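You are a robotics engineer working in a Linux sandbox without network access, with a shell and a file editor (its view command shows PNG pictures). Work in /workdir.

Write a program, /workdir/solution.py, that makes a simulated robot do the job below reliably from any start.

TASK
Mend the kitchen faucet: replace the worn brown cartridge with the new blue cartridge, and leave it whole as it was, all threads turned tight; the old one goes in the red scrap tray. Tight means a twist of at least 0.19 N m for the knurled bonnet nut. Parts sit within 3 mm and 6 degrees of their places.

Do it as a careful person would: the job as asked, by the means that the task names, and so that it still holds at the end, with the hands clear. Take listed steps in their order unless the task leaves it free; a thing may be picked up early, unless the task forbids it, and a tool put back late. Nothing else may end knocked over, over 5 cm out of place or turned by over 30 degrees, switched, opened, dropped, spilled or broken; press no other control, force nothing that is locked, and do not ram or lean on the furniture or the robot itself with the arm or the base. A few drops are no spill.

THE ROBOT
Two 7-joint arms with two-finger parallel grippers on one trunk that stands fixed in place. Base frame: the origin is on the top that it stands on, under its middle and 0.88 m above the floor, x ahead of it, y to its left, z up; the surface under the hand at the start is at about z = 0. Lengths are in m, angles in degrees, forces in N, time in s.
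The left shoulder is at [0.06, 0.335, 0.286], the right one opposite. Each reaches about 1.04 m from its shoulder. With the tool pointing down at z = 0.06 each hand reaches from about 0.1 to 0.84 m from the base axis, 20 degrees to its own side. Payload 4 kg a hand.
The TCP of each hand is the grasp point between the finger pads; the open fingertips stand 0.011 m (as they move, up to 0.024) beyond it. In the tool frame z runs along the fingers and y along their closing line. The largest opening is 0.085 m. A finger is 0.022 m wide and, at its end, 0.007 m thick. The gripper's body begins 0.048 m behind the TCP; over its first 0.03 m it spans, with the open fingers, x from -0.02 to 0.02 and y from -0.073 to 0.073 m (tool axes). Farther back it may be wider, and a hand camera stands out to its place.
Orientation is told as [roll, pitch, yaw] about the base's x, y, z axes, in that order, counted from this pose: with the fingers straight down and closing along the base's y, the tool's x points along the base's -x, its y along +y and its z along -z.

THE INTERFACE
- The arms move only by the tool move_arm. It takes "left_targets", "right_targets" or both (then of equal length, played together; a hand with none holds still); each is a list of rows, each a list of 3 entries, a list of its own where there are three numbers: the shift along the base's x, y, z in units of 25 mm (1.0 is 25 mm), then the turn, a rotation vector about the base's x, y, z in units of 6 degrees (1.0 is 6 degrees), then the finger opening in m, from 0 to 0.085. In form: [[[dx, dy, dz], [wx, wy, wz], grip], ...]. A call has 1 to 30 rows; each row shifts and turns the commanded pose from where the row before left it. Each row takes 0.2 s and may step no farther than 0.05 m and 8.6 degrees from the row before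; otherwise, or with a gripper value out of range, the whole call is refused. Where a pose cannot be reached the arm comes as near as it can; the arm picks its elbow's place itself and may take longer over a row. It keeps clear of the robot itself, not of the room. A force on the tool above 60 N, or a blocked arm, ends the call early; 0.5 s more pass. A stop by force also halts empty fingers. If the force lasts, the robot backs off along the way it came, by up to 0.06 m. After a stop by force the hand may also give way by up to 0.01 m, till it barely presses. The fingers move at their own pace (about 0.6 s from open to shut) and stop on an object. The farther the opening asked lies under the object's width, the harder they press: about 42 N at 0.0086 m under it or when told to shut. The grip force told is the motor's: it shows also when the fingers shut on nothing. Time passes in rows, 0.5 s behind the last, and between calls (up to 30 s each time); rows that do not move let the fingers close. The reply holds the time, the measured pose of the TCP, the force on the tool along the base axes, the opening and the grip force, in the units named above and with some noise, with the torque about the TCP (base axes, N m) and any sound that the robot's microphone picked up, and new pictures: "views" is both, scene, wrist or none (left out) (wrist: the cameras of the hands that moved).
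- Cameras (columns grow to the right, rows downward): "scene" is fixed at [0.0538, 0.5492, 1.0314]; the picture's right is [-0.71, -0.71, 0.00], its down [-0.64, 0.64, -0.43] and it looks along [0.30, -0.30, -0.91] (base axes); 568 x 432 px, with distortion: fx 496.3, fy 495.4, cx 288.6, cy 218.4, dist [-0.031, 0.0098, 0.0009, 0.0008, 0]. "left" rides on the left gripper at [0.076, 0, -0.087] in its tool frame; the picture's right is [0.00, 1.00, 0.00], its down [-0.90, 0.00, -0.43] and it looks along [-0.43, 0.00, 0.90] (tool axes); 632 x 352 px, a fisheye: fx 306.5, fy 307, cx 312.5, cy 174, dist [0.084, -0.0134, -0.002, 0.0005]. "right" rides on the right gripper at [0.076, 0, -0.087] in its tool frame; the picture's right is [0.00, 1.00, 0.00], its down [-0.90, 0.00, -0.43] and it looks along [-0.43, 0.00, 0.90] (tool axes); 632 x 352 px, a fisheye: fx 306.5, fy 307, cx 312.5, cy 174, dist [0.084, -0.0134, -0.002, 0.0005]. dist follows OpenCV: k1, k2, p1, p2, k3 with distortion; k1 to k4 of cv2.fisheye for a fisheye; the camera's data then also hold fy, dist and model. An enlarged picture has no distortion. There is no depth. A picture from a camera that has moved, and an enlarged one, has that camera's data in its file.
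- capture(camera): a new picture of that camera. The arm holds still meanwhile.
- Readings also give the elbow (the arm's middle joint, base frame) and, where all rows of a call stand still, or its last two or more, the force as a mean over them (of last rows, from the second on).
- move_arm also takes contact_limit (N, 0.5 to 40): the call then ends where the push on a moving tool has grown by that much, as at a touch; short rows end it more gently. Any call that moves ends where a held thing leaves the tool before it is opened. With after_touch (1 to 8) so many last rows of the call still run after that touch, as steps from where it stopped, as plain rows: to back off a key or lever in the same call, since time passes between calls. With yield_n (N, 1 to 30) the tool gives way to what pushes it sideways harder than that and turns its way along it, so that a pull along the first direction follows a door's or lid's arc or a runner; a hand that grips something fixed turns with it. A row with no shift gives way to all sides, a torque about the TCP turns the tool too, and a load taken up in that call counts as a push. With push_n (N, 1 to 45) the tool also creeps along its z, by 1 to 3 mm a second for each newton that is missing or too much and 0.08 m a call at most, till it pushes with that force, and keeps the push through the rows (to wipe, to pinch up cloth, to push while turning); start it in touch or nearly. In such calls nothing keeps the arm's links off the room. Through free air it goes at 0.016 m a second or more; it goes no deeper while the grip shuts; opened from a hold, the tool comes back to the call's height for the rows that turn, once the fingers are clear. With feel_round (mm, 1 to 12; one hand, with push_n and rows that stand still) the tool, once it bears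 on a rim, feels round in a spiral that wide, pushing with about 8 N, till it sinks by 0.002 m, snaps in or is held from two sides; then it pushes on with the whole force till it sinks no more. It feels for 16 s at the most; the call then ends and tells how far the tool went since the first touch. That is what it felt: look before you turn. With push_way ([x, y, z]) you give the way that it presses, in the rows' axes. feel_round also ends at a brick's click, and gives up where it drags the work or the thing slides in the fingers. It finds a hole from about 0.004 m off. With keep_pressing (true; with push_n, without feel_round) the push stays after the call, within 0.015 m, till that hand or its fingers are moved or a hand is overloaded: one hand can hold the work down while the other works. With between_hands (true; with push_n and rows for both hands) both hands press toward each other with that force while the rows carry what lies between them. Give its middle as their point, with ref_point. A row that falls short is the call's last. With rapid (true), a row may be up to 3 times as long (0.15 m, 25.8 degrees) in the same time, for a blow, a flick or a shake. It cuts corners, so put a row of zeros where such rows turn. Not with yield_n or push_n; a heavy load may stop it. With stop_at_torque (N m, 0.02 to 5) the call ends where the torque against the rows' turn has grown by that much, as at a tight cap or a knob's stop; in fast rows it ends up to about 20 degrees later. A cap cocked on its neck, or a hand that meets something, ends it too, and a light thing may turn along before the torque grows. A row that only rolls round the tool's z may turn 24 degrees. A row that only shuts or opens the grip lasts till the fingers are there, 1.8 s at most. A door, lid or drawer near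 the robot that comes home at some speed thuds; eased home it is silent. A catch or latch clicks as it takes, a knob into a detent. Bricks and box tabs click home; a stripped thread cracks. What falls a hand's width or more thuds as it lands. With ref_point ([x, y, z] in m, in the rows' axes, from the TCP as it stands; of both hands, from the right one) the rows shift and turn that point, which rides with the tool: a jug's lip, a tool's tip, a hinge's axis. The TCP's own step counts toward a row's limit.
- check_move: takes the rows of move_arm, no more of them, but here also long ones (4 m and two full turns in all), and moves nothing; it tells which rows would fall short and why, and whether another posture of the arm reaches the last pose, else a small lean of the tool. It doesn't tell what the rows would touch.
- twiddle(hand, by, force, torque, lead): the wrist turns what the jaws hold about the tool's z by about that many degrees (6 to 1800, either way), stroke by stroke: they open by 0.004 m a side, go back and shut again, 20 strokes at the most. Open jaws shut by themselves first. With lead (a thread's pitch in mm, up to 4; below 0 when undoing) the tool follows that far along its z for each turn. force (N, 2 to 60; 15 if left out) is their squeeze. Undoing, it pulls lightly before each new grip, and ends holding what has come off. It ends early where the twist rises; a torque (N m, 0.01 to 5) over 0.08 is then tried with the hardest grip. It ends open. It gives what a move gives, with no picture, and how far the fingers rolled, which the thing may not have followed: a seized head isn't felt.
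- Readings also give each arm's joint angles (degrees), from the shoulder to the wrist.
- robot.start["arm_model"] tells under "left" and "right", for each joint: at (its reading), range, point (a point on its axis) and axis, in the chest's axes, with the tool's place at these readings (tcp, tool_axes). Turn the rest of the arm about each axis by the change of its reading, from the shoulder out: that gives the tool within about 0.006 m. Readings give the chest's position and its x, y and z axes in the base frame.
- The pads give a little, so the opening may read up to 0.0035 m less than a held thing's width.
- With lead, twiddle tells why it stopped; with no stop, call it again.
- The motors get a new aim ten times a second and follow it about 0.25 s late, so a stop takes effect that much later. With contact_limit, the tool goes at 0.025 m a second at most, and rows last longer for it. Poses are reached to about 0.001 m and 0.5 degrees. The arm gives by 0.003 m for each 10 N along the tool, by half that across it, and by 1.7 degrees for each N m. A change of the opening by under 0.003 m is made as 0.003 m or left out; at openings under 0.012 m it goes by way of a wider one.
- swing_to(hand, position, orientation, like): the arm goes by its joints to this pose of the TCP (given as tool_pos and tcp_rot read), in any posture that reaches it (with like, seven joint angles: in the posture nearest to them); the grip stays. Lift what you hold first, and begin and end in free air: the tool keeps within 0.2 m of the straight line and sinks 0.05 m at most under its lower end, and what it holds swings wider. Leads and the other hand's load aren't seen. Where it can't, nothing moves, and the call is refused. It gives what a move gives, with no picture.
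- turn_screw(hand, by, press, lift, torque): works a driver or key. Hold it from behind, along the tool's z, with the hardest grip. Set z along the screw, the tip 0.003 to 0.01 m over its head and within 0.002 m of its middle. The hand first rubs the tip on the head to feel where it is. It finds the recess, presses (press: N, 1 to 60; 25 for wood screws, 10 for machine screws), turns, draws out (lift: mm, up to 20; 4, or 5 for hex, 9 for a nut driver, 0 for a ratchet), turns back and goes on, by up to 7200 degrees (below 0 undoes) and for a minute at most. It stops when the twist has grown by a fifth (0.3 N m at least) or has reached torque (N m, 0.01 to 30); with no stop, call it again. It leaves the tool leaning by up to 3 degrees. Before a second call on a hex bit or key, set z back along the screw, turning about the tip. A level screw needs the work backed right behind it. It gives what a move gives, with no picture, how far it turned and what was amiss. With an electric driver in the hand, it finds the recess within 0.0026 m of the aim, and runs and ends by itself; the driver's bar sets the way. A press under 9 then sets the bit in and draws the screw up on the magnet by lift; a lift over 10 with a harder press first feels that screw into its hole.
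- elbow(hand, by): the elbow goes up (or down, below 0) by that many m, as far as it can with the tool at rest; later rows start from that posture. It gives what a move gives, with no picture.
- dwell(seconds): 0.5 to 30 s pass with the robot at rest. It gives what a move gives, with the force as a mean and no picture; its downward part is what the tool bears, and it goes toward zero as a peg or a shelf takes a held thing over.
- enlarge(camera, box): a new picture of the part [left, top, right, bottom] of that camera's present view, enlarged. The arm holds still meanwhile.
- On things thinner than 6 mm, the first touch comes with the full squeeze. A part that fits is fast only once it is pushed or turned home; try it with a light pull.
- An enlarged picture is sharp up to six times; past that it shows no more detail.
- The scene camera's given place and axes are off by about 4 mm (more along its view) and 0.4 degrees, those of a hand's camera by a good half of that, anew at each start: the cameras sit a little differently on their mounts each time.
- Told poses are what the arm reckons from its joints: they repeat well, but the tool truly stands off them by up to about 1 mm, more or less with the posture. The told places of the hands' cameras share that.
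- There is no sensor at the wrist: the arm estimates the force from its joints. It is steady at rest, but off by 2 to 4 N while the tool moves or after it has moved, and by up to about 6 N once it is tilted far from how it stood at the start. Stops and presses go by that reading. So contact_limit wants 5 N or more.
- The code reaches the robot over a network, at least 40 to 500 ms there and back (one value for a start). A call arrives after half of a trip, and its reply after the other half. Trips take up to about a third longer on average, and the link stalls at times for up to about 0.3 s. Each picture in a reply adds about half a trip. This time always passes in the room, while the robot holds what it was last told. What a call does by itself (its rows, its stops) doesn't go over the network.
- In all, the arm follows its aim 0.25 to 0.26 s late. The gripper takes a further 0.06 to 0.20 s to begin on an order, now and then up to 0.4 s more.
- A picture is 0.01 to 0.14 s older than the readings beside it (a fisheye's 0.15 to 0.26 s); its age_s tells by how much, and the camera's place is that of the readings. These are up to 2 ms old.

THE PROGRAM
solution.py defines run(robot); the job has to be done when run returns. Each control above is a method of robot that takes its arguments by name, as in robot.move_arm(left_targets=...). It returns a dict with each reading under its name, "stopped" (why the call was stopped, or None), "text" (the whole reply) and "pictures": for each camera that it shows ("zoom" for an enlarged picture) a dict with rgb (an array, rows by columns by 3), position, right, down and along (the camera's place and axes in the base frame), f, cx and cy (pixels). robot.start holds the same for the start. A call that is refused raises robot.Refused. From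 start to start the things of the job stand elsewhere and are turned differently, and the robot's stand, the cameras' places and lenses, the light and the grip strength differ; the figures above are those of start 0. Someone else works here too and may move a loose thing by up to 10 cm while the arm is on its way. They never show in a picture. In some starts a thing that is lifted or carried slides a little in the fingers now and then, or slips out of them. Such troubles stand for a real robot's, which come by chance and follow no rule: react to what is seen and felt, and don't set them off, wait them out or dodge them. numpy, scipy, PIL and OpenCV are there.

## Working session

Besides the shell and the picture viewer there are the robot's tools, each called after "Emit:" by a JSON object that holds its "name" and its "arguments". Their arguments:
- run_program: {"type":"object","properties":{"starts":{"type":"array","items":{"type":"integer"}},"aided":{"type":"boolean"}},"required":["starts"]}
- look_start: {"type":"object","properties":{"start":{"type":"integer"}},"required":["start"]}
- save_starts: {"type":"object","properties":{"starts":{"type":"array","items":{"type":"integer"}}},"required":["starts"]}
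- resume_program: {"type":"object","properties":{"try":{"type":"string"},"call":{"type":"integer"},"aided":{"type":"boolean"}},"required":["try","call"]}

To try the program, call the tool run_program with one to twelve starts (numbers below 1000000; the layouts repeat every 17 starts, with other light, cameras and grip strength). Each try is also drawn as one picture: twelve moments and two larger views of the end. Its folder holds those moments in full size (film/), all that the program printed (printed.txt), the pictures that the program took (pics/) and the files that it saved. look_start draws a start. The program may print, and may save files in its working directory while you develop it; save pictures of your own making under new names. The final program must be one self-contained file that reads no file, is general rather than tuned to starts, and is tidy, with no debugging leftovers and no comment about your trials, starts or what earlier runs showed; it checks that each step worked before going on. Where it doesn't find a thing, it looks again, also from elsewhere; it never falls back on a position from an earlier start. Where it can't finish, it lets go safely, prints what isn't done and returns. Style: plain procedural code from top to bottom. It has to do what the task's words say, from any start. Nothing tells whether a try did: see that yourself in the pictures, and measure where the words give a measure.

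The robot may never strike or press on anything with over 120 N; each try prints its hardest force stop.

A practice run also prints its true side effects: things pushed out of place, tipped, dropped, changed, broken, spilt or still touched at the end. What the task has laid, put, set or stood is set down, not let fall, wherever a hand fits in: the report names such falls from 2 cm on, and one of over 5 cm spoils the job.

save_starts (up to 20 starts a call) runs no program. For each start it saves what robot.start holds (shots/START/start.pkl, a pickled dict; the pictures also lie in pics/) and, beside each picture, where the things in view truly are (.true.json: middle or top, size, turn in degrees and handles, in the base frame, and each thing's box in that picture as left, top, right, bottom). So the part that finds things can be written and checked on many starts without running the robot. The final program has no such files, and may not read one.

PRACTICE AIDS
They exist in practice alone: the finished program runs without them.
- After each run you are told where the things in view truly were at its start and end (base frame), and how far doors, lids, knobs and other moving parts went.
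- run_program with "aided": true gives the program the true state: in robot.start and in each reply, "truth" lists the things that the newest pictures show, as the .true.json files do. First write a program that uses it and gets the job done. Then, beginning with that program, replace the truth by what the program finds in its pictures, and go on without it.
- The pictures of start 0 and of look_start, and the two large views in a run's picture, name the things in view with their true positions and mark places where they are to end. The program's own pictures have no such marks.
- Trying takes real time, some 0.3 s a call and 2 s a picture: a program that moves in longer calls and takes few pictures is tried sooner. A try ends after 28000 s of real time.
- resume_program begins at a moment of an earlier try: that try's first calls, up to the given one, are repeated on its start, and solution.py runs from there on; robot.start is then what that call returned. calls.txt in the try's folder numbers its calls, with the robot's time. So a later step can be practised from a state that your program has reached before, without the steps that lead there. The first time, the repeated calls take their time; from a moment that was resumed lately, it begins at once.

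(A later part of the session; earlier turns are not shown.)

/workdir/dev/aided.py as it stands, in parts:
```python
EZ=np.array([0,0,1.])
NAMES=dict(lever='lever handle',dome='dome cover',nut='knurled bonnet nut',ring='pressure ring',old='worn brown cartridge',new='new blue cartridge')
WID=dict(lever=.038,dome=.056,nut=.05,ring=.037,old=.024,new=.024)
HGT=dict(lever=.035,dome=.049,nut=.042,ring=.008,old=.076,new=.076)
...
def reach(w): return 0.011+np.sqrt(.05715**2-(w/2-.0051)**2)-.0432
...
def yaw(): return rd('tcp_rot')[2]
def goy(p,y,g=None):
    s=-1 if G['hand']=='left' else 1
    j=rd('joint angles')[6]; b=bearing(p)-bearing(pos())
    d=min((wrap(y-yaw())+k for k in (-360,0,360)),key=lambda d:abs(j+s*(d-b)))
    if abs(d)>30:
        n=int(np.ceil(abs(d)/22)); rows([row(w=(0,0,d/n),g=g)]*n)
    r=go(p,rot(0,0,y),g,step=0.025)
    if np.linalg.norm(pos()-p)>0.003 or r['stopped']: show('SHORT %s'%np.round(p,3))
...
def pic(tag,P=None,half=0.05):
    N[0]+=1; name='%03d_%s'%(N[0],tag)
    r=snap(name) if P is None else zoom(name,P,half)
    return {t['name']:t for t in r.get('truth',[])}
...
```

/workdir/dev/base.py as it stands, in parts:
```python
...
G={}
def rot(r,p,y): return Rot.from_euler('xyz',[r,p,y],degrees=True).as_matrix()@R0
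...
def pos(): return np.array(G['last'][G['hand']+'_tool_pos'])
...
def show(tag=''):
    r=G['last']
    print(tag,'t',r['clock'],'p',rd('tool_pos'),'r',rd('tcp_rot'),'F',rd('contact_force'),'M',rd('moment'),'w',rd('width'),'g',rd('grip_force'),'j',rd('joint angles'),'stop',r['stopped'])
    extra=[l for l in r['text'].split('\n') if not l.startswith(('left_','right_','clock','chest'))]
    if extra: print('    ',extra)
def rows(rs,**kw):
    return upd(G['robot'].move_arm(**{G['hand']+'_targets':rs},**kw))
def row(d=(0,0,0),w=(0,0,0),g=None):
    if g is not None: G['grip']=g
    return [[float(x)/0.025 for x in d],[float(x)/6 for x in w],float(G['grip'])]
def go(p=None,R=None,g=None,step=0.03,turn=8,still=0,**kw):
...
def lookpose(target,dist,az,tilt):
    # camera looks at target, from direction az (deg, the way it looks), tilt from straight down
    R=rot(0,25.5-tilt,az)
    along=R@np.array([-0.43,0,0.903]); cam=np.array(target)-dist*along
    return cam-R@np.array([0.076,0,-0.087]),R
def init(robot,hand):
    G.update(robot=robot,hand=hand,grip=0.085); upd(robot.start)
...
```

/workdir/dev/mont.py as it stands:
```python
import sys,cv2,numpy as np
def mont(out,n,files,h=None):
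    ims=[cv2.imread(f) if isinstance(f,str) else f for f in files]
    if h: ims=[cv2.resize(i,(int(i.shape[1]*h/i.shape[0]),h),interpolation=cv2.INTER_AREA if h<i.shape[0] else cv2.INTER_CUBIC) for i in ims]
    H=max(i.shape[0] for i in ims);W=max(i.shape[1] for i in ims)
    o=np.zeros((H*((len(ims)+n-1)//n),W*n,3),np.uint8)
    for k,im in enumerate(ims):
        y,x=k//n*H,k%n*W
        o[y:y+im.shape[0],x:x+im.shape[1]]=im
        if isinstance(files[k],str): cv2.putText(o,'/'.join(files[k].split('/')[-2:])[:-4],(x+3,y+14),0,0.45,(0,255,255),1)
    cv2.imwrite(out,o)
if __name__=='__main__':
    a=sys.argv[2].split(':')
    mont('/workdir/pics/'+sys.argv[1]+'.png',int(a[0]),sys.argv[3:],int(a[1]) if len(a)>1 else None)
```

```bash
cd /workdir; python3 - <<'EOF'
import glob,re
for f in sorted(glob.glob('runs/008*/log.txt')):
    prev={}
    for l in open(f):
        m=re.match(r'HELD (\w+) (\w+) \[(.*)\] yaw (\S+) tilt (\S+)',l)
        if m:
            k,tag=m[1],m[2]; v=[float(x) for x in m[3].split()]+[float(m[4]),float(m[5])]
            if tag!='gripped' and k in prev:
                d=[a-b for a,b in zip(v,prev[k])]; d[3]=(d[3]+180)%360-180
                if max(map(abs,d))>2.1: print(f[5:16],k,tag,prev[k],'->',v)
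            prev[k]=v
EOF
python3 dev/mont.py a 3 $(for s in 0 5 7 9 15; do ls runs/008_start$s/*_lost.png | tail -1; done)
```

```text
008_start15 nut low [0.9, 0.4, 34.0, 179.6, 0.0] -> [-0.0, -0.2, 35.0, 174.7, 0.0]
008_start15 ring low [-0.4, -0.2, 24.8, 179.7, 0.0] -> [0.1, 0.2, 23.8, -173.7, 1.0]
008_start15 new over [0.9, -0.9, 66.7, -60.7, 0.0] -> [0.9, 0.1, 69.3, -61.9, 1.0]
008_start5/ nut up [0.3, -0.3, 35.1, -0.8, 1.0] -> [-0.2, 0.1, 36.1, -3.9, 1.0]
008_start7/ nut up [2.8, 0.5, 39.0, 18.8, 0.0] -> [3.1, 0.1, 43.3, 18.7, 0.0]
```

View /workdir/pics/a.png

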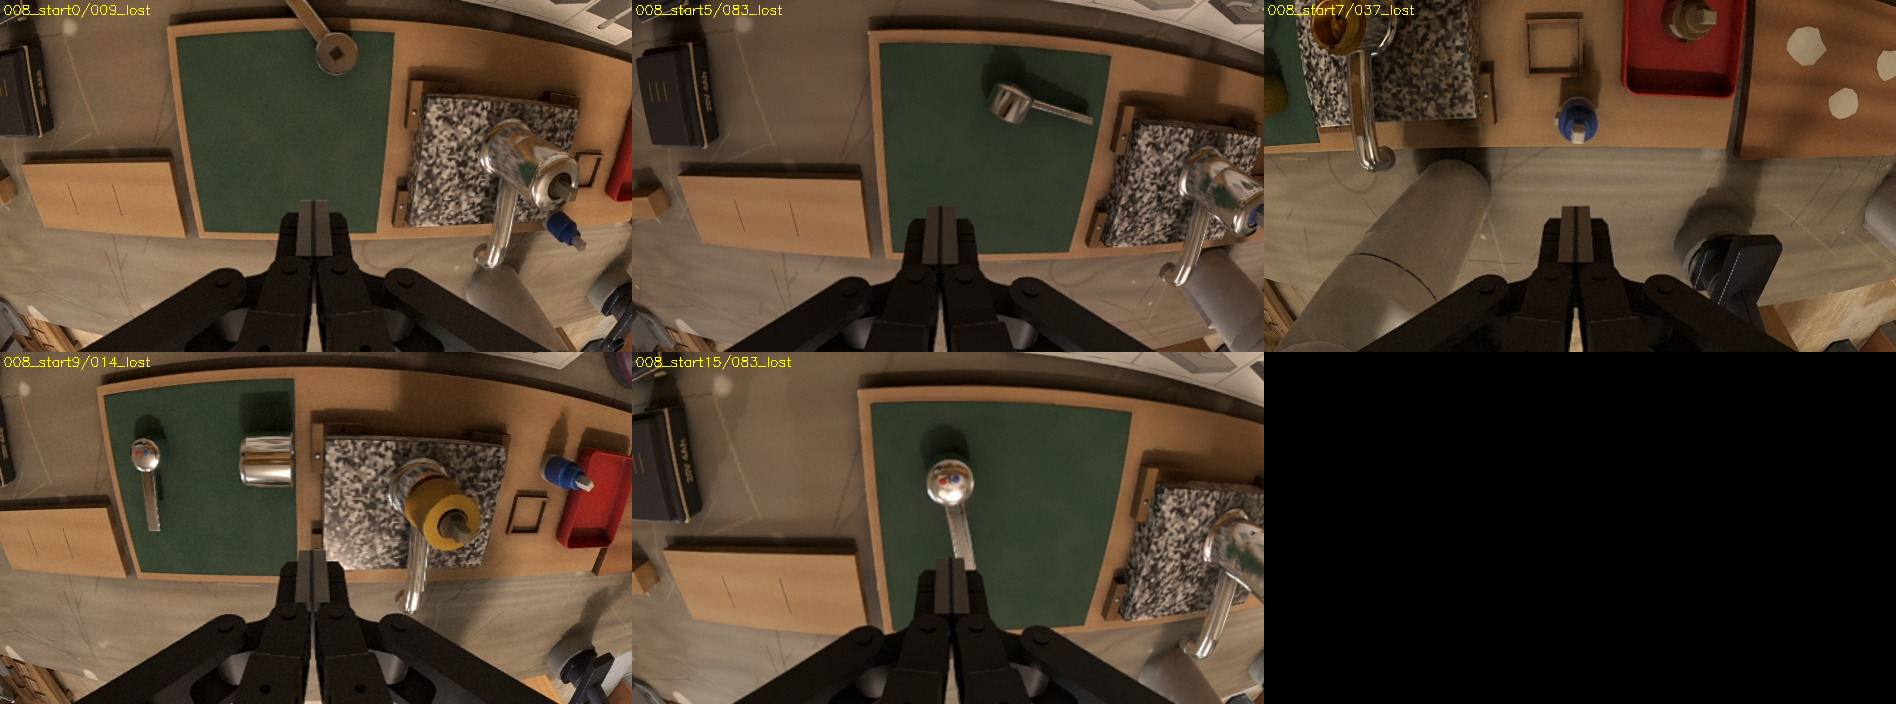

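```bash
cd /workdir; for s in 2 4 5 7 8 15; do echo == $s; grep -A1 -E "^tw" runs/008_start$s/log.txt | sed -E 's/ F \[[^]]*\]//; s/ r \[[^]]*\]//; s/ M \[[^]]*\]//; s/ stop .*//' | grep -v '^--' | paste - - | cut -c1-250; grep "FITTED nut" runs/008_start$s/log.txt;  done; grep -h "reach" runs/008*/log.txt | cut -c1-300; python3 dev/mont.py a 2 runs/008_start4/0*_over.png runs/008_start8/*_board.png 2>&1 | head; python3 dev/mont.py a 2 runs/008_start4/001_over.png runs/008_start8/001_over.png runs/008_start15/001_over.png $(ls runs/008_start15/*_board.png | head -1)
```

```text
== 2
tw t 129.9 p [0.3622, 0.348, 0.1275] w 0.0745 g 0.0 j [54.5, 51.8, 97.4, 129.5, -55.3, 71.1, -170.9]	     ['fingers rolled: -790.0', 'strokes: 5']
tw t 182.6 p [0.3623, 0.3485, 0.1343] w 0.05 g 48.7 j [54.5, 53.7, 100.3, 128.6, -54.9, 74.7, -170.1]	     ['fingers rolled: -540.0', 'strokes: 4', 'stopped: it has come off its thread and is still held']
tw t 377.0 p [0.3633, 0.3482, 0.1241] w 0.0745 g 0.1 j [-56.3, 50.3, -86.7, 126.5, 58.2, 65.5, 175.0]	     ['fingers rolled: 950.0', 'strokes: 6']
tw t 403.6 p [0.364, 0.3482, 0.1231] w 0.0749 g 0.1 j [-47.9, 29.3, -59.5, 126.4, 37.4, 44.0, 94.7]	     ['fingers rolled: 119.0', 'strokes: 3', 'stopped: the twist at the wrist rose to the torque asked for']
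FITTED nut [0. 0. 0.] 1.0 0
== 4
tw t 129.2 p [0.3783, -0.172, 0.1282] w 0.0744 g 0.1 j [-21.6, 46.2, -76.4, 117.6, 53.5, 61.7, 169.6]	     ['fingers rolled: -780.0', 'strokes: 5']
tw t 201.7 p [0.3779, -0.1733, 0.1303] w 0.0744 g 0.0 j [-22.9, 48.6, -79.6, 117.5, 54.9, 64.3, 168.3]	     ['fingers rolled: -720.0', 'strokes: 5']
tw t 390.4 p [0.3786, -0.1731, 0.1228] w 0.0744 g 0.1 j [74.8, 38.2, 72.8, 121.1, -46.3, 55.7, -175.1]	     ['fingers rolled: 930.0', 'strokes: 6']
tw t 417.7 p [0.3784, -0.1732, 0.1224] w 0.0752 g 0.0 j [60.0, 26.5, 46.4, 120.6, -28.8, 43.9, -110.8]	     ['fingers rolled: 143.0', 'strokes: 3', 'stopped: the twist at the wrist rose to the torque asked for']
FITTED nut [0. 0. 0.] -179.0 0
== 5
tw t 145.1 p [0.2155, 0.5363, 0.128] w 0.0744 g 0.0 j [87.4, -13.9, 139.5, 135.8, 15.5, 34.7, -164.1]	     ['fingers rolled: -910.0', 'strokes: 6']
tw t 164.8 p [0.2159, 0.5366, 0.1341] w 0.05 g 40.5 j [87.2, -12.7, 139.9, 135.1, 13.2, 36.0, -171.3]	     ['fingers rolled: -190.0', 'strokes: 2', 'stopped: it has come off its thread and is still held']
tw t 361.0 p [0.2154, 0.5368, 0.124] w 0.074 g 0.0 j [73.0, -71.6, 68.3, 136.6, 62.0, 90.3, 163.2]	     ['fingers rolled: 930.0', 'strokes: 6']
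tw t 388.4 p [0.2159, 0.5371, 0.1239] w 0.074 g 0.0 j [67.7, -56.0, 80.6, 136.5, 59.4, 71.7, 90.8]	     ['fingers rolled: 143.0', 'strokes: 3', 'stopped: the twist at the wrist rose to the torque asked for']
FITTED nut [ 0. -1.  0.] 176.0 0
== 7
tw t 130.6 p [0.2629, 0.383, 0.127] w 0.0744 g 0.2 j [40.7, 69.5, 125.9, 143.8, -49.6, 91.6, -170.7]	     ['fingers rolled: -820.0', 'strokes: 5']
tw t 218.8 p [0.2637, 0.3856, 0.133] w 0.0741 g 0.1 j [43.7, 61.2, 121.3, 143.5, -49.6, 83.6, -148.6]	     ['fingers rolled: -695.0', 'strokes: 6']
== 8
tw t 132.6 p [0.4064, -0.2056, 0.1272] w 0.0745 g 0.1 j [-27.2, 48.4, -76.6, 114.9, 54.1, 63.9, 165.9]	     ['fingers rolled: -770.0', 'strokes: 5']
tw t 202.3 p [0.4063, -0.2062, 0.1348] w 0.0502 g 49.8 j [-27.9, 48.4, -77.9, 114.1, 53.1, 65.5, 166.2]	     ['fingers rolled: -720.0', 'strokes: 5', 'stopped: it has come off its thread and is still held']
tw t 406.6 p [0.4057, -0.2055, 0.124] w 0.0737 g 0.1 j [69.4, 44.9, 79.6, 118.6, -51.5, 63.5, -174.9]	     ['fingers rolled: 940.0', 'strokes: 6']
tw t 433.5 p [0.4064, -0.2054, 0.1238] w 0.0733 g 0.1 j [56.3, 29.2, 50.9, 118.2, -31.6, 46.7, -99.8]	     ['fingers rolled: 135.0', 'strokes: 3', 'stopped: the twist at the wrist rose to the torque asked for']
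FITTED nut [0. 0. 0.] 167.0 0
== 15
tw t 162.3 p [0.3191, 0.3855, 0.1271] w 0.0743 g 0.1 j [128.0, -15.2, 138.0, 134.8, 17.8, 35.1, -172.5]	     ['fingers rolled: -890.0', 'strokes: 6']
tw t 198.2 p [0.3197, 0.3855, 0.1333] w 0.05 g 45.1 j [127.6, -13.8, 138.6, 134.4, 15.0, 36.0, -168.8]	     ['fingers rolled: -360.0', 'strokes: 3', 'stopped: it has come off its thread and is still held']
tw t 427.2 p [0.32, 0.3852, 0.1259] w 0.0749 g 0.1 j [114.3, -71.8, 68.6, 135.3, 62.3, 90.9, 167.6]	     ['fingers rolled: 960.0', 'strokes: 6']
tw t 454.5 p [0.3208, 0.3866, 0.1263] w 0.074 g 0.0 j [107.5, -50.3, 85.1, 135.4, 57.5, 65.8, 74.0]	     ['fingers rolled: 125.0', 'strokes: 3', 'stopped: the twist at the wrist rose to the torque asked for']
FITTED nut [0. 0. 0.] -6.0 0
```

View /workdir/pics/a.png

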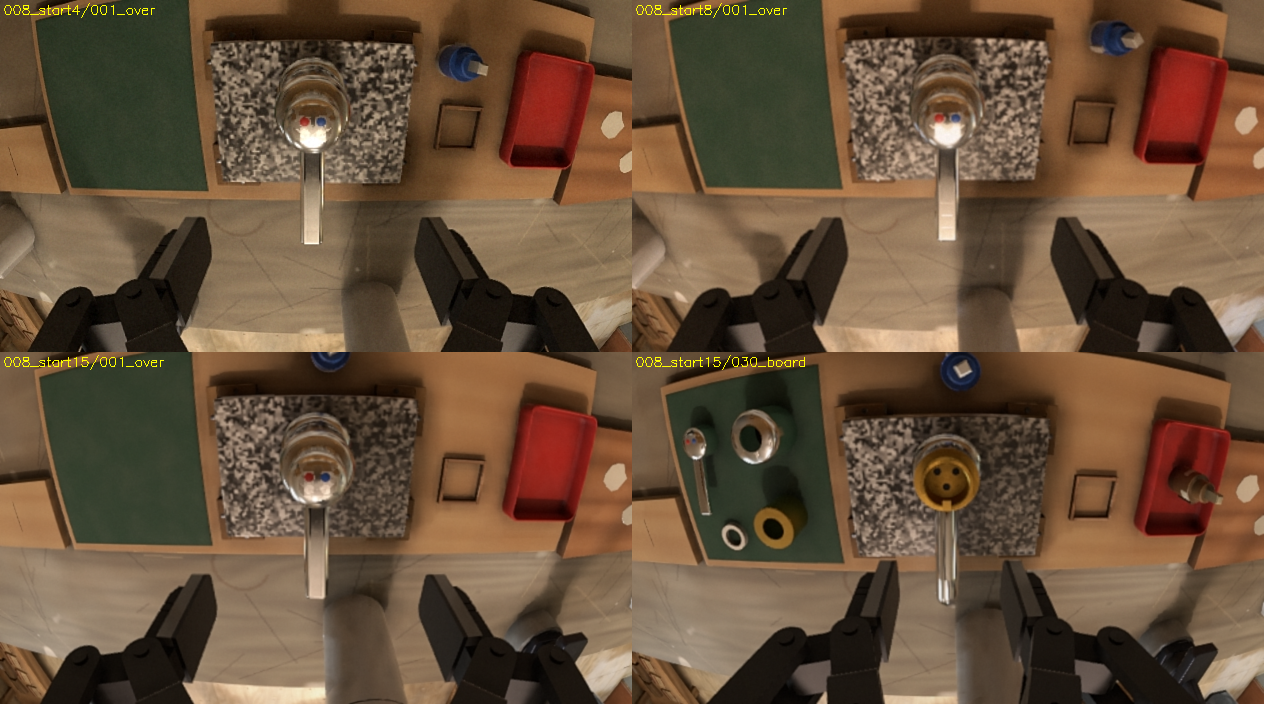

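```bash
cd /workdir; ls runs/008_start2/*.png | sed -n 28,36p; ls runs/008_start2/pics | wc -l; grep -n capture runs/008_start2/calls.txt | head -4; cat > dev/e5.py <<'EOF'
def run(robot):
    init(robot,'left'); G['grip']=0.085
    c=np.array([0.363,0.348,0]); a=-7
    ex=np.array([np.cos(np.radians(a)),np.sin(np.radians(a)),0]); ey=np.array([-ex[1],ex[0],0])
    spots=dict(lever=c+ex*0.04+ey*0.29,dome=c+ex*0.04+ey*0.19,nut=c-ex*0.06+ey*0.19,ring=c-ex*0.09+ey*0.28)
    import sys; sys.stdout=open('log.txt','w')
    r=robot.check_move(left_targets=[row((0,0.3,-0.1),(0,0,90)),row((0,0,0),(60,0,0)),row((-0.3,-0.3,0)),row((0.1,0,0),(0,0,300))]); print(r)
    r=robot.check_move(left_targets=[row((0,0.1,0),(0,0,30))]); print(r)
    def view(P,az,tilt,dist,name,half=0.06):
        p,R=lookpose(P,dist,az,tilt)
        go(np.r_[pos()[:2],0.25],rot(0,0,yaw())); goy(np.r_[p[:2],0.25],az); go(R=R); go(p,still=2); show(name); pic(name,P,half)
    view(spots['lever']+EZ*0.03-ex*0.03,a-90,70,0.25,'lever_side',0.07)
    view(spots['lever']+EZ*0.03-ex*0.03,a+90,25,0.2,'lever_top',0.07)
    n=np.array([0.403,0.186,0.05])
    view(n,a+100,70,0.24,'new_side',0.05)
    view(n,a+60,60,0.22,'new_side',0.05)
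    go(np.r_[pos()[:2],0.25],rot(0,0,yaw()))
    for k,az in (('nut',a-90),('dome',a-90),('lever',a-90)):
        m=spots[k]+EZ*(0.017+HGT[k]*(0.5 if k!='lever' else 0.2)); R=rot(0,30,az)
        p=m-R[:,2]*(reach(WID[k])-0.008)
        goy(np.r_[p[:2],0.2],az,WID[k]+0.02); go(p-R[:,2]*0.07,R); go(p,step=0.015); rows([row(g=0)]); show('grip '+k); pic(k+'_tilt',m)
        go(pos()+EZ*0.1); R=rot(0,-60,az)
        m=c+ey*dict(nut=0.30,dome=0.30,lever=0.30)[k]+ex*dict(nut=-0.03,dome=-0.03,lever=0.0)[k]+EZ*(0.017+WID[k]/2)
        if k=='nut': m=c+ey*0.2-ex*0.08+EZ*m[2]
        if k=='dome': m=c+ey*0.2+ex*0.04+EZ*m[2]
        p=m-R[:,2]*(reach(WID[k])-0.008)
        go(p+EZ*0.1,R); show('turned'); pic(k+'_held60',m+EZ*0.1)
        go(p+EZ*0.015); go(p-EZ*0.005,step=0.004,contact_limit=6); show('laid '+k)
        rows([row(g=WID[k]+0.02)]); go(pos()-R[:,2]*0.04+EZ*0.03); go(pos()+EZ*0.12)
        view(m,a-90,45,0.22,k+'_lying'); view(m,a+90,35,0.22,k+'_lying'); view(m,a+180,25,0.22,k+'_lying'); print(G['T'][NAMES[k]])
    sys.stdout.close(); sys.stdout=sys.__stdout__
EOF
cat dev/base.py dev/aided.py dev/e5.py > solution.py
```

```text
runs/008_start2/028_old_low.png
runs/008_start2/029_old_laid.png
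runs/008_start2/030_board.png
runs/008_start2/031_new_over.png
runs/008_start2/032_new_loose.png
runs/008_start2/033_new_near.png
runs/008_start2/034_new_between.png
runs/008_start2/035_new_gripped.png
runs/008_start2/036_new_up.png
190
5:5 9.9 s capture
108:108 242.0 s capture
111:111 246.3 s capture
138:138 268.0 s capture
```

Emit:
{"name": "resume_program", "arguments": {"try": "008_start2", "call": 108, "aided": true}}

```text
start 2: the program ran to its end; ended at 417 s after 119 calls; force stops 1, the hardest at 60 N; side effects: none; picture: runs/009_start2/film.png
truly, at the start (base frame, m): new blue cartridge middle [0.403, 0.186, 0.053], turned 49.0 degrees; dome cover middle [0.363, 0.348, 0.112], turned -97.0 degrees; lever handle middle [0.329, 0.352, 0.155], turned -97.0 degrees; red scrap tray top [0.319, 0.061, 0.019], turned -97.0 degrees; outlet tester middle [0.567, 0.07, 0.377], turned -97.0 degrees; moisture meter middle [0.644, 0.525, 0.373], turned 173.0 degrees; voltage pen middle [0.636, 0.425, 0.37], turned 173.0 degrees; tape measure middle [0.582, -0.062, 0.38], turned -117.0 degrees; sander switch middle [0.495, 0.003, 0.108], turned to -25.0 degrees (shut -25.0, open 25.0); laser measure middle [0.627, 0.325, 0.374], turned 173.0 degrees; voltage pen button middle [0.683, 0.419, 0.383], slid to -0.0 (shut 0.0, open 0.003); stud finder middle [0.664, 0.643, 0.376], turned 173.0 degrees; carpenters pencil middle [0.564, -0.171, 0.364], turned 176.0 degrees; laser measure button middle [0.643, 0.323, 0.391], slid to -0.0 (shut 0.0, open 0.003); line laser middle [0.612, 0.196, 0.408], turned 173.0 degrees; orbital sander middle [0.537, -0.016, 0.078], turned 83.0 degrees
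truly, at the end (base frame, m): new blue cartridge middle [0.403, 0.186, 0.053], turned 49.0 degrees; pressure ring middle [0.307, 0.636, 0.021], turned -96.0 degrees; dome cover middle [0.431, 0.541, 0.045], turned -7.0 degrees; knurled bonnet nut middle [0.306, 0.556, 0.042], turned 173.0 degrees; lever handle middle [0.372, 0.681, 0.031], turned 92.0 degrees; worn brown cartridge middle [0.316, 0.062, 0.057], turned -96.0 degrees; red scrap tray top [0.319, 0.061, 0.019], turned -97.0 degrees; toe kick panel middle [0.337, 0.862, 0.008], turned -97.0 degrees; charged battery middle [0.502, 0.924, 0.026], turned 170.0 degrees; faucet body middle [0.315, 0.353, 0.058], turned -97.0 degrees; faucet job board middle [0.353, 0.349, 0.015], turned -97.0 degrees; moisture meter middle [0.644, 0.525, 0.373], turned 173.0 degrees; faucet leaflet middle [0.609, 0.343, 0.133], turned -97.0 degrees; voltage pen middle [0.636, 0.425, 0.37], turned 173.0 degrees; voltage pen button middle [0.683, 0.419, 0.383], slid to -0.0 (shut 0.0, open 0.003); carpenters pencil middle [0.564, -0.171, 0.364], turned 176.0 degrees
truly, parts that move: sander switch turns from -25 (shut) to 25 (open) degrees: -25 at the start, -25 to -25 on the way, -25 at the end; voltage pen button slides from 0 (shut) to 3 (open) mm: -0 at the start, -0 to -0 on the way, -0 at the end; laser measure button slides from 0 (shut) to 3 (open) mm: -0 at the start, -0 to -0 on the way, -0 at the end; line laser switch turns from -25 (shut) to 25 (open) degrees: -25 at the start, -25 to -25 on the way, -25 at the end; flat battery gauge button slides from 0 (shut) to 2 (open) mm: -0 at the start, -0 to -0 on the way, -0 at the end; spares drawer slides from 0 (shut) to 133 (open) mm: 0 at the start, 0 to 0 on the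 way, 0 at the end; wedges drawer slides from 0 (shut) to 133 (open) mm: 0 at the start, 0 to 0 on the way, 0 at the end; sanding pad turns from 0 (shut) to 360 (open) degrees: -0 at the start, -0 to -0 on the way, -0 at the end
```

```bash
cd /workdir; d=$(ls -d runs/*_start* | tail -1); sed -E 's/"(left|right) joints allow a turn about the tool.s z of: [^"]*"//; s/ M \[[^]]*\]//' $d/log.txt | grep -v '^ *\[\]' | cut -c1-700; ls $d/*.png;  python3 dev/mont.py a 4:470 $d/0*.png
```

```text
{'stopped': None, 'text': 'left hand would fall short: row 3, 4 (row 3: joint 4, 7 at its end (1 is at the shoulder); short by 0.331 m and 0.0 degrees; no clear posture reaches the last pose from here)', 'left hand would fall short': 'row 3, 4 (row 3: joint 4, 7 at its end (1 is at the shoulder); short by 0.331 m and 0.0 degrees; no clear posture reaches the last pose from here)', 'truth': [{'name': 'new blue cartridge', 'centre': [0.403, 0.186, 0.053], 'size': [0.035, 0.038, 0.076], 'yaw': 49.0, 'tilt': 0, 'foot_top_z': [0.015, 0.091]}, {'name': 'pressure ring', 'centre': [0.307, 0.636, 0.021], 'size': [0.037, 0.037, 0.008], 'yaw': -96.0, 'tilt': 0, 'foot_top_z': [0.017, 0.025]}, {'name': '
{'stopped': None, 'text': 'every row is in reach', 'every row is in reach': '', 'truth': [{'name': 'new blue cartridge', 'centre': [0.403, 0.186, 0.053], 'size': [0.035, 0.038, 0.076], 'yaw': 49.0, 'tilt': 0, 'foot_top_z': [0.015, 0.091]}, {'name': 'pressure ring', 'centre': [0.307, 0.636, 0.021], 'size': [0.037, 0.037, 0.008], 'yaw': -96.0, 'tilt': 0, 'foot_top_z': [0.017, 0.025]}, {'name': 'dome cover', 'centre': [0.427, 0.531, 0.042], 'size': [0.056, 0.056, 0.049], 'yaw': -97.0, 'tilt': 0, 'foot_top_z': [0.017, 0.066]}, {'name': 'knurled bonnet nut', 'centre': [0.327, 0.543, 0.038], 'size': [0.05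, 0.05, 0.042], 'yaw': -97.0, 'tilt': 0, 'foot_top_z': [0.017, 0.059]}, {'name': 'lever handle
lever_side t 253.4 p [0.4221, 0.7536, 0.107] r [0.1, -26.1, -97.3] F [-1.8, 0.4, 0.9] w 0.085 g 0.1 j [-61.5, 64.1, -17.5, 43.8, 2.1, 95.7, -32.4] stop None
lever_top t 262.9 p [0.4074, 0.6251, 0.1236] r [0.2, 0.6, 83.1] F [1.1, -0.6, -1.4] w 0.085 g 0.0 j [-77.9, 51.3, -66.4, 98.0, 50.5, 66.8, 93.9] stop None
new_side t 273.2 p [0.407, 0.0747, 0.1321] r [-0.3, -44.7, 93.3] F [-0.5, -1.2, -1.3] w 0.085 g 0.0 j [38.6, 57.4, -29.3, 71.6, 40.0, 101.6, 13.0] stop stopped in row 6 (left hand): the arm was blocked; the commanded pose is now the measured one
     [, 'the left forearm leant on something, up to 29 N', 'stops so far: 1', 'stopped in row 6 (left hand): the arm was blocked; the commanded pose is now the measured one']
new_side t 280.9 p [0.3555, 0.1234, 0.1309] r [0.2, -34.5, 53.4] F [1.6, -3.4, 0.4] w 0.085 g 0.0 j [25.2, 45.2, -55.0, 112.7, 60.2, 82.9, 14.3] stop None
     [, 'stops so far: 1']
grip nut t 294.8 p [0.3263, 0.5369, 0.05] r [0.5, 30.0, -96.8] F [1.1, -1.6, -0.3] w 0.05 g 48.5 j [11.2, 37.7, 32.6, 144.0, -44.7, -12.1, -24.5] stop None
     [, 'stops so far: 1']
turned t 299.4 p [0.3094, 0.5685, 0.1485] r [0.4, -60.1, -97.2] F [-1.8, -2.3, -0.6] w 0.05 g 48.4 j [-42.9, 60.1, 35.2, 78.3, -34.4, 113.6, 3.8] stop None
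     [, 'stops so far: 1']
laid nut t 302.6 p [0.3101, 0.5677, 0.0485] r [0.0, -59.2, -97.0] F [-2.0, -0.8, 0.0] w 0.05 g 48.6 j [-45.6, 68.8, 29.0, 77.3, -35.7, 103.3, 3.8] stop stopped in row 5 (left hand): the force on the tool changed by as much as was asked; the commanded pose now lies on the row's line, as far along as the tool got
     [, 'stops so far: 1', "stopped in row 5 (left hand): the force on the tool changed by as much as was asked; the commanded pose now lies on the row's line, as far along as the tool got"]
nut_lying t 313.6 p [0.314, 0.6109, 0.1414] r [0.3, -19.6, -97.3] F [-0.9, -2.2, -1.1] w 0.0706 g 0.2 j [-46.4, 33.2, 13.7, 98.3, -16.6, 68.4, -15.0] stop None
     [, 'stops so far: 1']
nut_lying t 322.3 p [0.3028, 0.5194, 0.1483] r [0.1, -9.2, 82.7] F [-2.3, -1.6, -0.9] w 0.0706 g 0.0 j [-88.1, 36.5, -82.5, 128.9, 56.0, 58.5, 69.0] stop None
     [, 'stops so far: 1']
nut_lying t 329.0 p [0.3253, 0.5535, 0.1544] r [-0.2, 0.5, 173.2] F [0.8, -1.3, -0.7] w 0.0706 g 0.1 j [-74.9, 23.8, -45.2, 117.2, 22.6, 47.4, 23.5] stop None
     [, 'stops so far: 1']
{'name': 'knurled bonnet nut', 'centre': [0.306, 0.556, 0.042], 'size': [0.05, 0.05, 0.042], 'yaw': 173.0, 'tilt': 90, 'foot_top_z': [0.014, 0.07]}
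grip dome t 336.9 p [0.4252, 0.526, 0.0522] r [0.3, 29.8, -97.3] F [0.4, -2.6, -1.8] w 0.0562 g 48.4 j [22.0, 43.2, 41.7, 126.7, 8.6, 9.2, -82.3] stop None
     [, 'stops so far: 1']
turned t 341.4 p [0.4287, 0.5523, 0.151] r [-0.1, -59.7, -96.8] F [-1.2, -2.0, 1.0] w 0.0562 g 48.5 j [-46.3, 62.0, 9.9, 62.6, -34.7, 111.4, -23.3] stop None
     [, 'stops so far: 1']
laid dome t 344.6 p [0.4284, 0.5517, 0.0513] r [-0.3, -59.8, -96.8] F [-0.4, -2.8, 3.1] w 0.0562 g 48.9 j [-46.4, 71.6, 9.6, 61.2, -34.5, 104.3, -19.3] stop stopped in row 5 (left hand): the force on the tool changed by as much as was asked; the commanded pose now lies on the row's line, as far along as the tool got
     [, 'stops so far: 1', "stopped in row 5 (left hand): the force on the tool changed by as much as was asked; the commanded pose now lies on the row's line, as far along as the tool got"]
dome_lying t 355.7 p [0.4334, 0.5958, 0.1436] r [0.1, -19.1, -97.1] F [-1.4, -1.5, 0.0] w 0.0756 g 0.0 j [-49.7, 40.4, -10.3, 83.4, -6.4, 71.1, -39.1] stop None
     [, 'stops so far: 1']
dome_lying t 364.8 p [0.4216, 0.5045, 0.1518] r [0.0, -9.2, 83.1] F [-1.0, -1.5, 1.5] w 0.0756 g 0.1 j [-65.9, 44.5, -74.6, 111.7, 57.8, 67.9, 63.8] stop None
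     [, 'stops so far: 1']
dome_lying t 372.9 p [0.4446, 0.5387, 0.1568] r [-0.1, 0.6, 172.7] F [-1.5, -3.0, -0.3] w 0.0756 g 0.1 j [-38.1, 27.6, -13.2, 101.4, 7.4, 51.4, 29.1] stop None
     [, 'stops so far: 1']
{'name': 'dome cover', 'centre': [0.431, 0.541, 0.045], 'size': [0.056, 0.056, 0.049], 'yaw': -7.0, 'tilt': 90, 'foot_top_z': [0.014, 0.076]}
grip lever t 381.9 p [0.4368, 0.6204, 0.0426] r [-1.1, 30.7, -97.3] F [-1.0, -0.3, 0.1] w 0.0374 g 48.0 j [17.4, 55.1, 57.8, 119.9, -66.4, 17.7, -0.8] stop stopped in row 1 (left hand): the force on the tool passed its limit at 60 N (the readings are from after the stop); the commanded pose is now the measured one
     [, 'stops so far: 2, the hardest at 60 N', 'stopped in row 1 (left hand): the force on the tool passed its limit at 60 N (the readings are from after the stop); the commanded pose is now the measured one']
turned t 387.1 p [0.4039, 0.656, 0.1432] r [0.0, -54.3, -97.1] F [-0.9, -1.9, -1.1] w 0.0374 g 49.2 j [-58.6, 69.3, -5.1, 41.7, -20.3, 117.5, -29.6] stop None
     ['left hand out of reach, approached as far as the arm can: row 12 (row 12: joint 6 at its end (1 is at the shoulder); short by 0.003 m and 6.0 degrees)', , 'stops so far: 2, the hardest at 60 N']
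laid lever t 389.5 p [0.4017, 0.6593, 0.0596] r [-1.1, -54.5, -96.2] F [-0.9, -2.1, -3.6] w 0.0371 g 48.7 j [-58.3, 77.0, -3.9, 40.1, -19.2, 112.6, -26.7] stop stopped in row 3 (left hand): the force on the tool changed by as much as was asked; the commanded pose now lies on the row's line, as far along as the tool got
     [, 'stops so far: 2, the hardest at 60 N', "stopped in row 3 (left hand): the force on the tool changed by as much as was asked; the commanded pose now lies on the row's line, as far along as the tool got"]
lever_lying t 400.1 p [0.4063, 0.6993, 0.1346] r [0.0, -19.4, -96.9] F [0.1, -0.5, -1.5] w 0.058 g 0.0 j [-68.7, 52.6, -34.1, 68.2, 14.2, 80.8, -44.6] stop None
     [, 'stops so far: 2, the hardest at 60 N']
lever_lying t 410.0 p [0.3951, 0.6087, 0.1425] r [0.0, -9.4, 83.0] F [0.8, -0.3, 0.2] w 0.058 g 0.1 j [-79.2, 49.3, -75.3, 108.2, 62.7, 69.0, 77.6] stop None
     [, 'stops so far: 2, the hardest at 60 N']
lever_lying t 416.8 p [0.4174, 0.6428, 0.1481] r [-0.2, 0.8, 173.2] F [1.6, -0.8, 1.5] w 0.058 g 0.0 j [-49.4, 32.1, -11.9, 94.9, 7.4, 53.0, 41.8] stop None
     [, 'stops so far: 2, the hardest at 60 N']
{'name': 'lever handle', 'centre': [0.372, 0.681, 0.031], 'size': [0.038, 0.105, 0.035], 'yaw': 92.0, 'tilt': 176, 'foot_top_z': [0.01, 0.052]}
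runs/009_start2/001_lever_side.png
runs/009_start2/002_lever_top.png
runs/009_start2/003_new_side.png
runs/009_start2/004_new_side.png
runs/009_start2/005_nut_tilt.png
runs/009_start2/006_nut_held60.png
runs/009_start2/007_nut_lying.png
runs/009_start2/008_nut_lying.png
runs/009_start2/009_nut_lying.png
runs/009_start2/010_dome_tilt.png
runs/009_start2/011_dome_held60.png
runs/009_start2/012_dome_lying.png
runs/009_start2/013_dome_lying.png
runs/009_start2/014_dome_lying.png
runs/009_start2/015_lever_tilt.png
runs/009_start2/016_lever_held60.png
runs/009_start2/017_lever_lying.png
runs/009_start2/018_lever_lying.png
runs/009_start2/019_lever_lying.png
runs/009_start2/film.png
```

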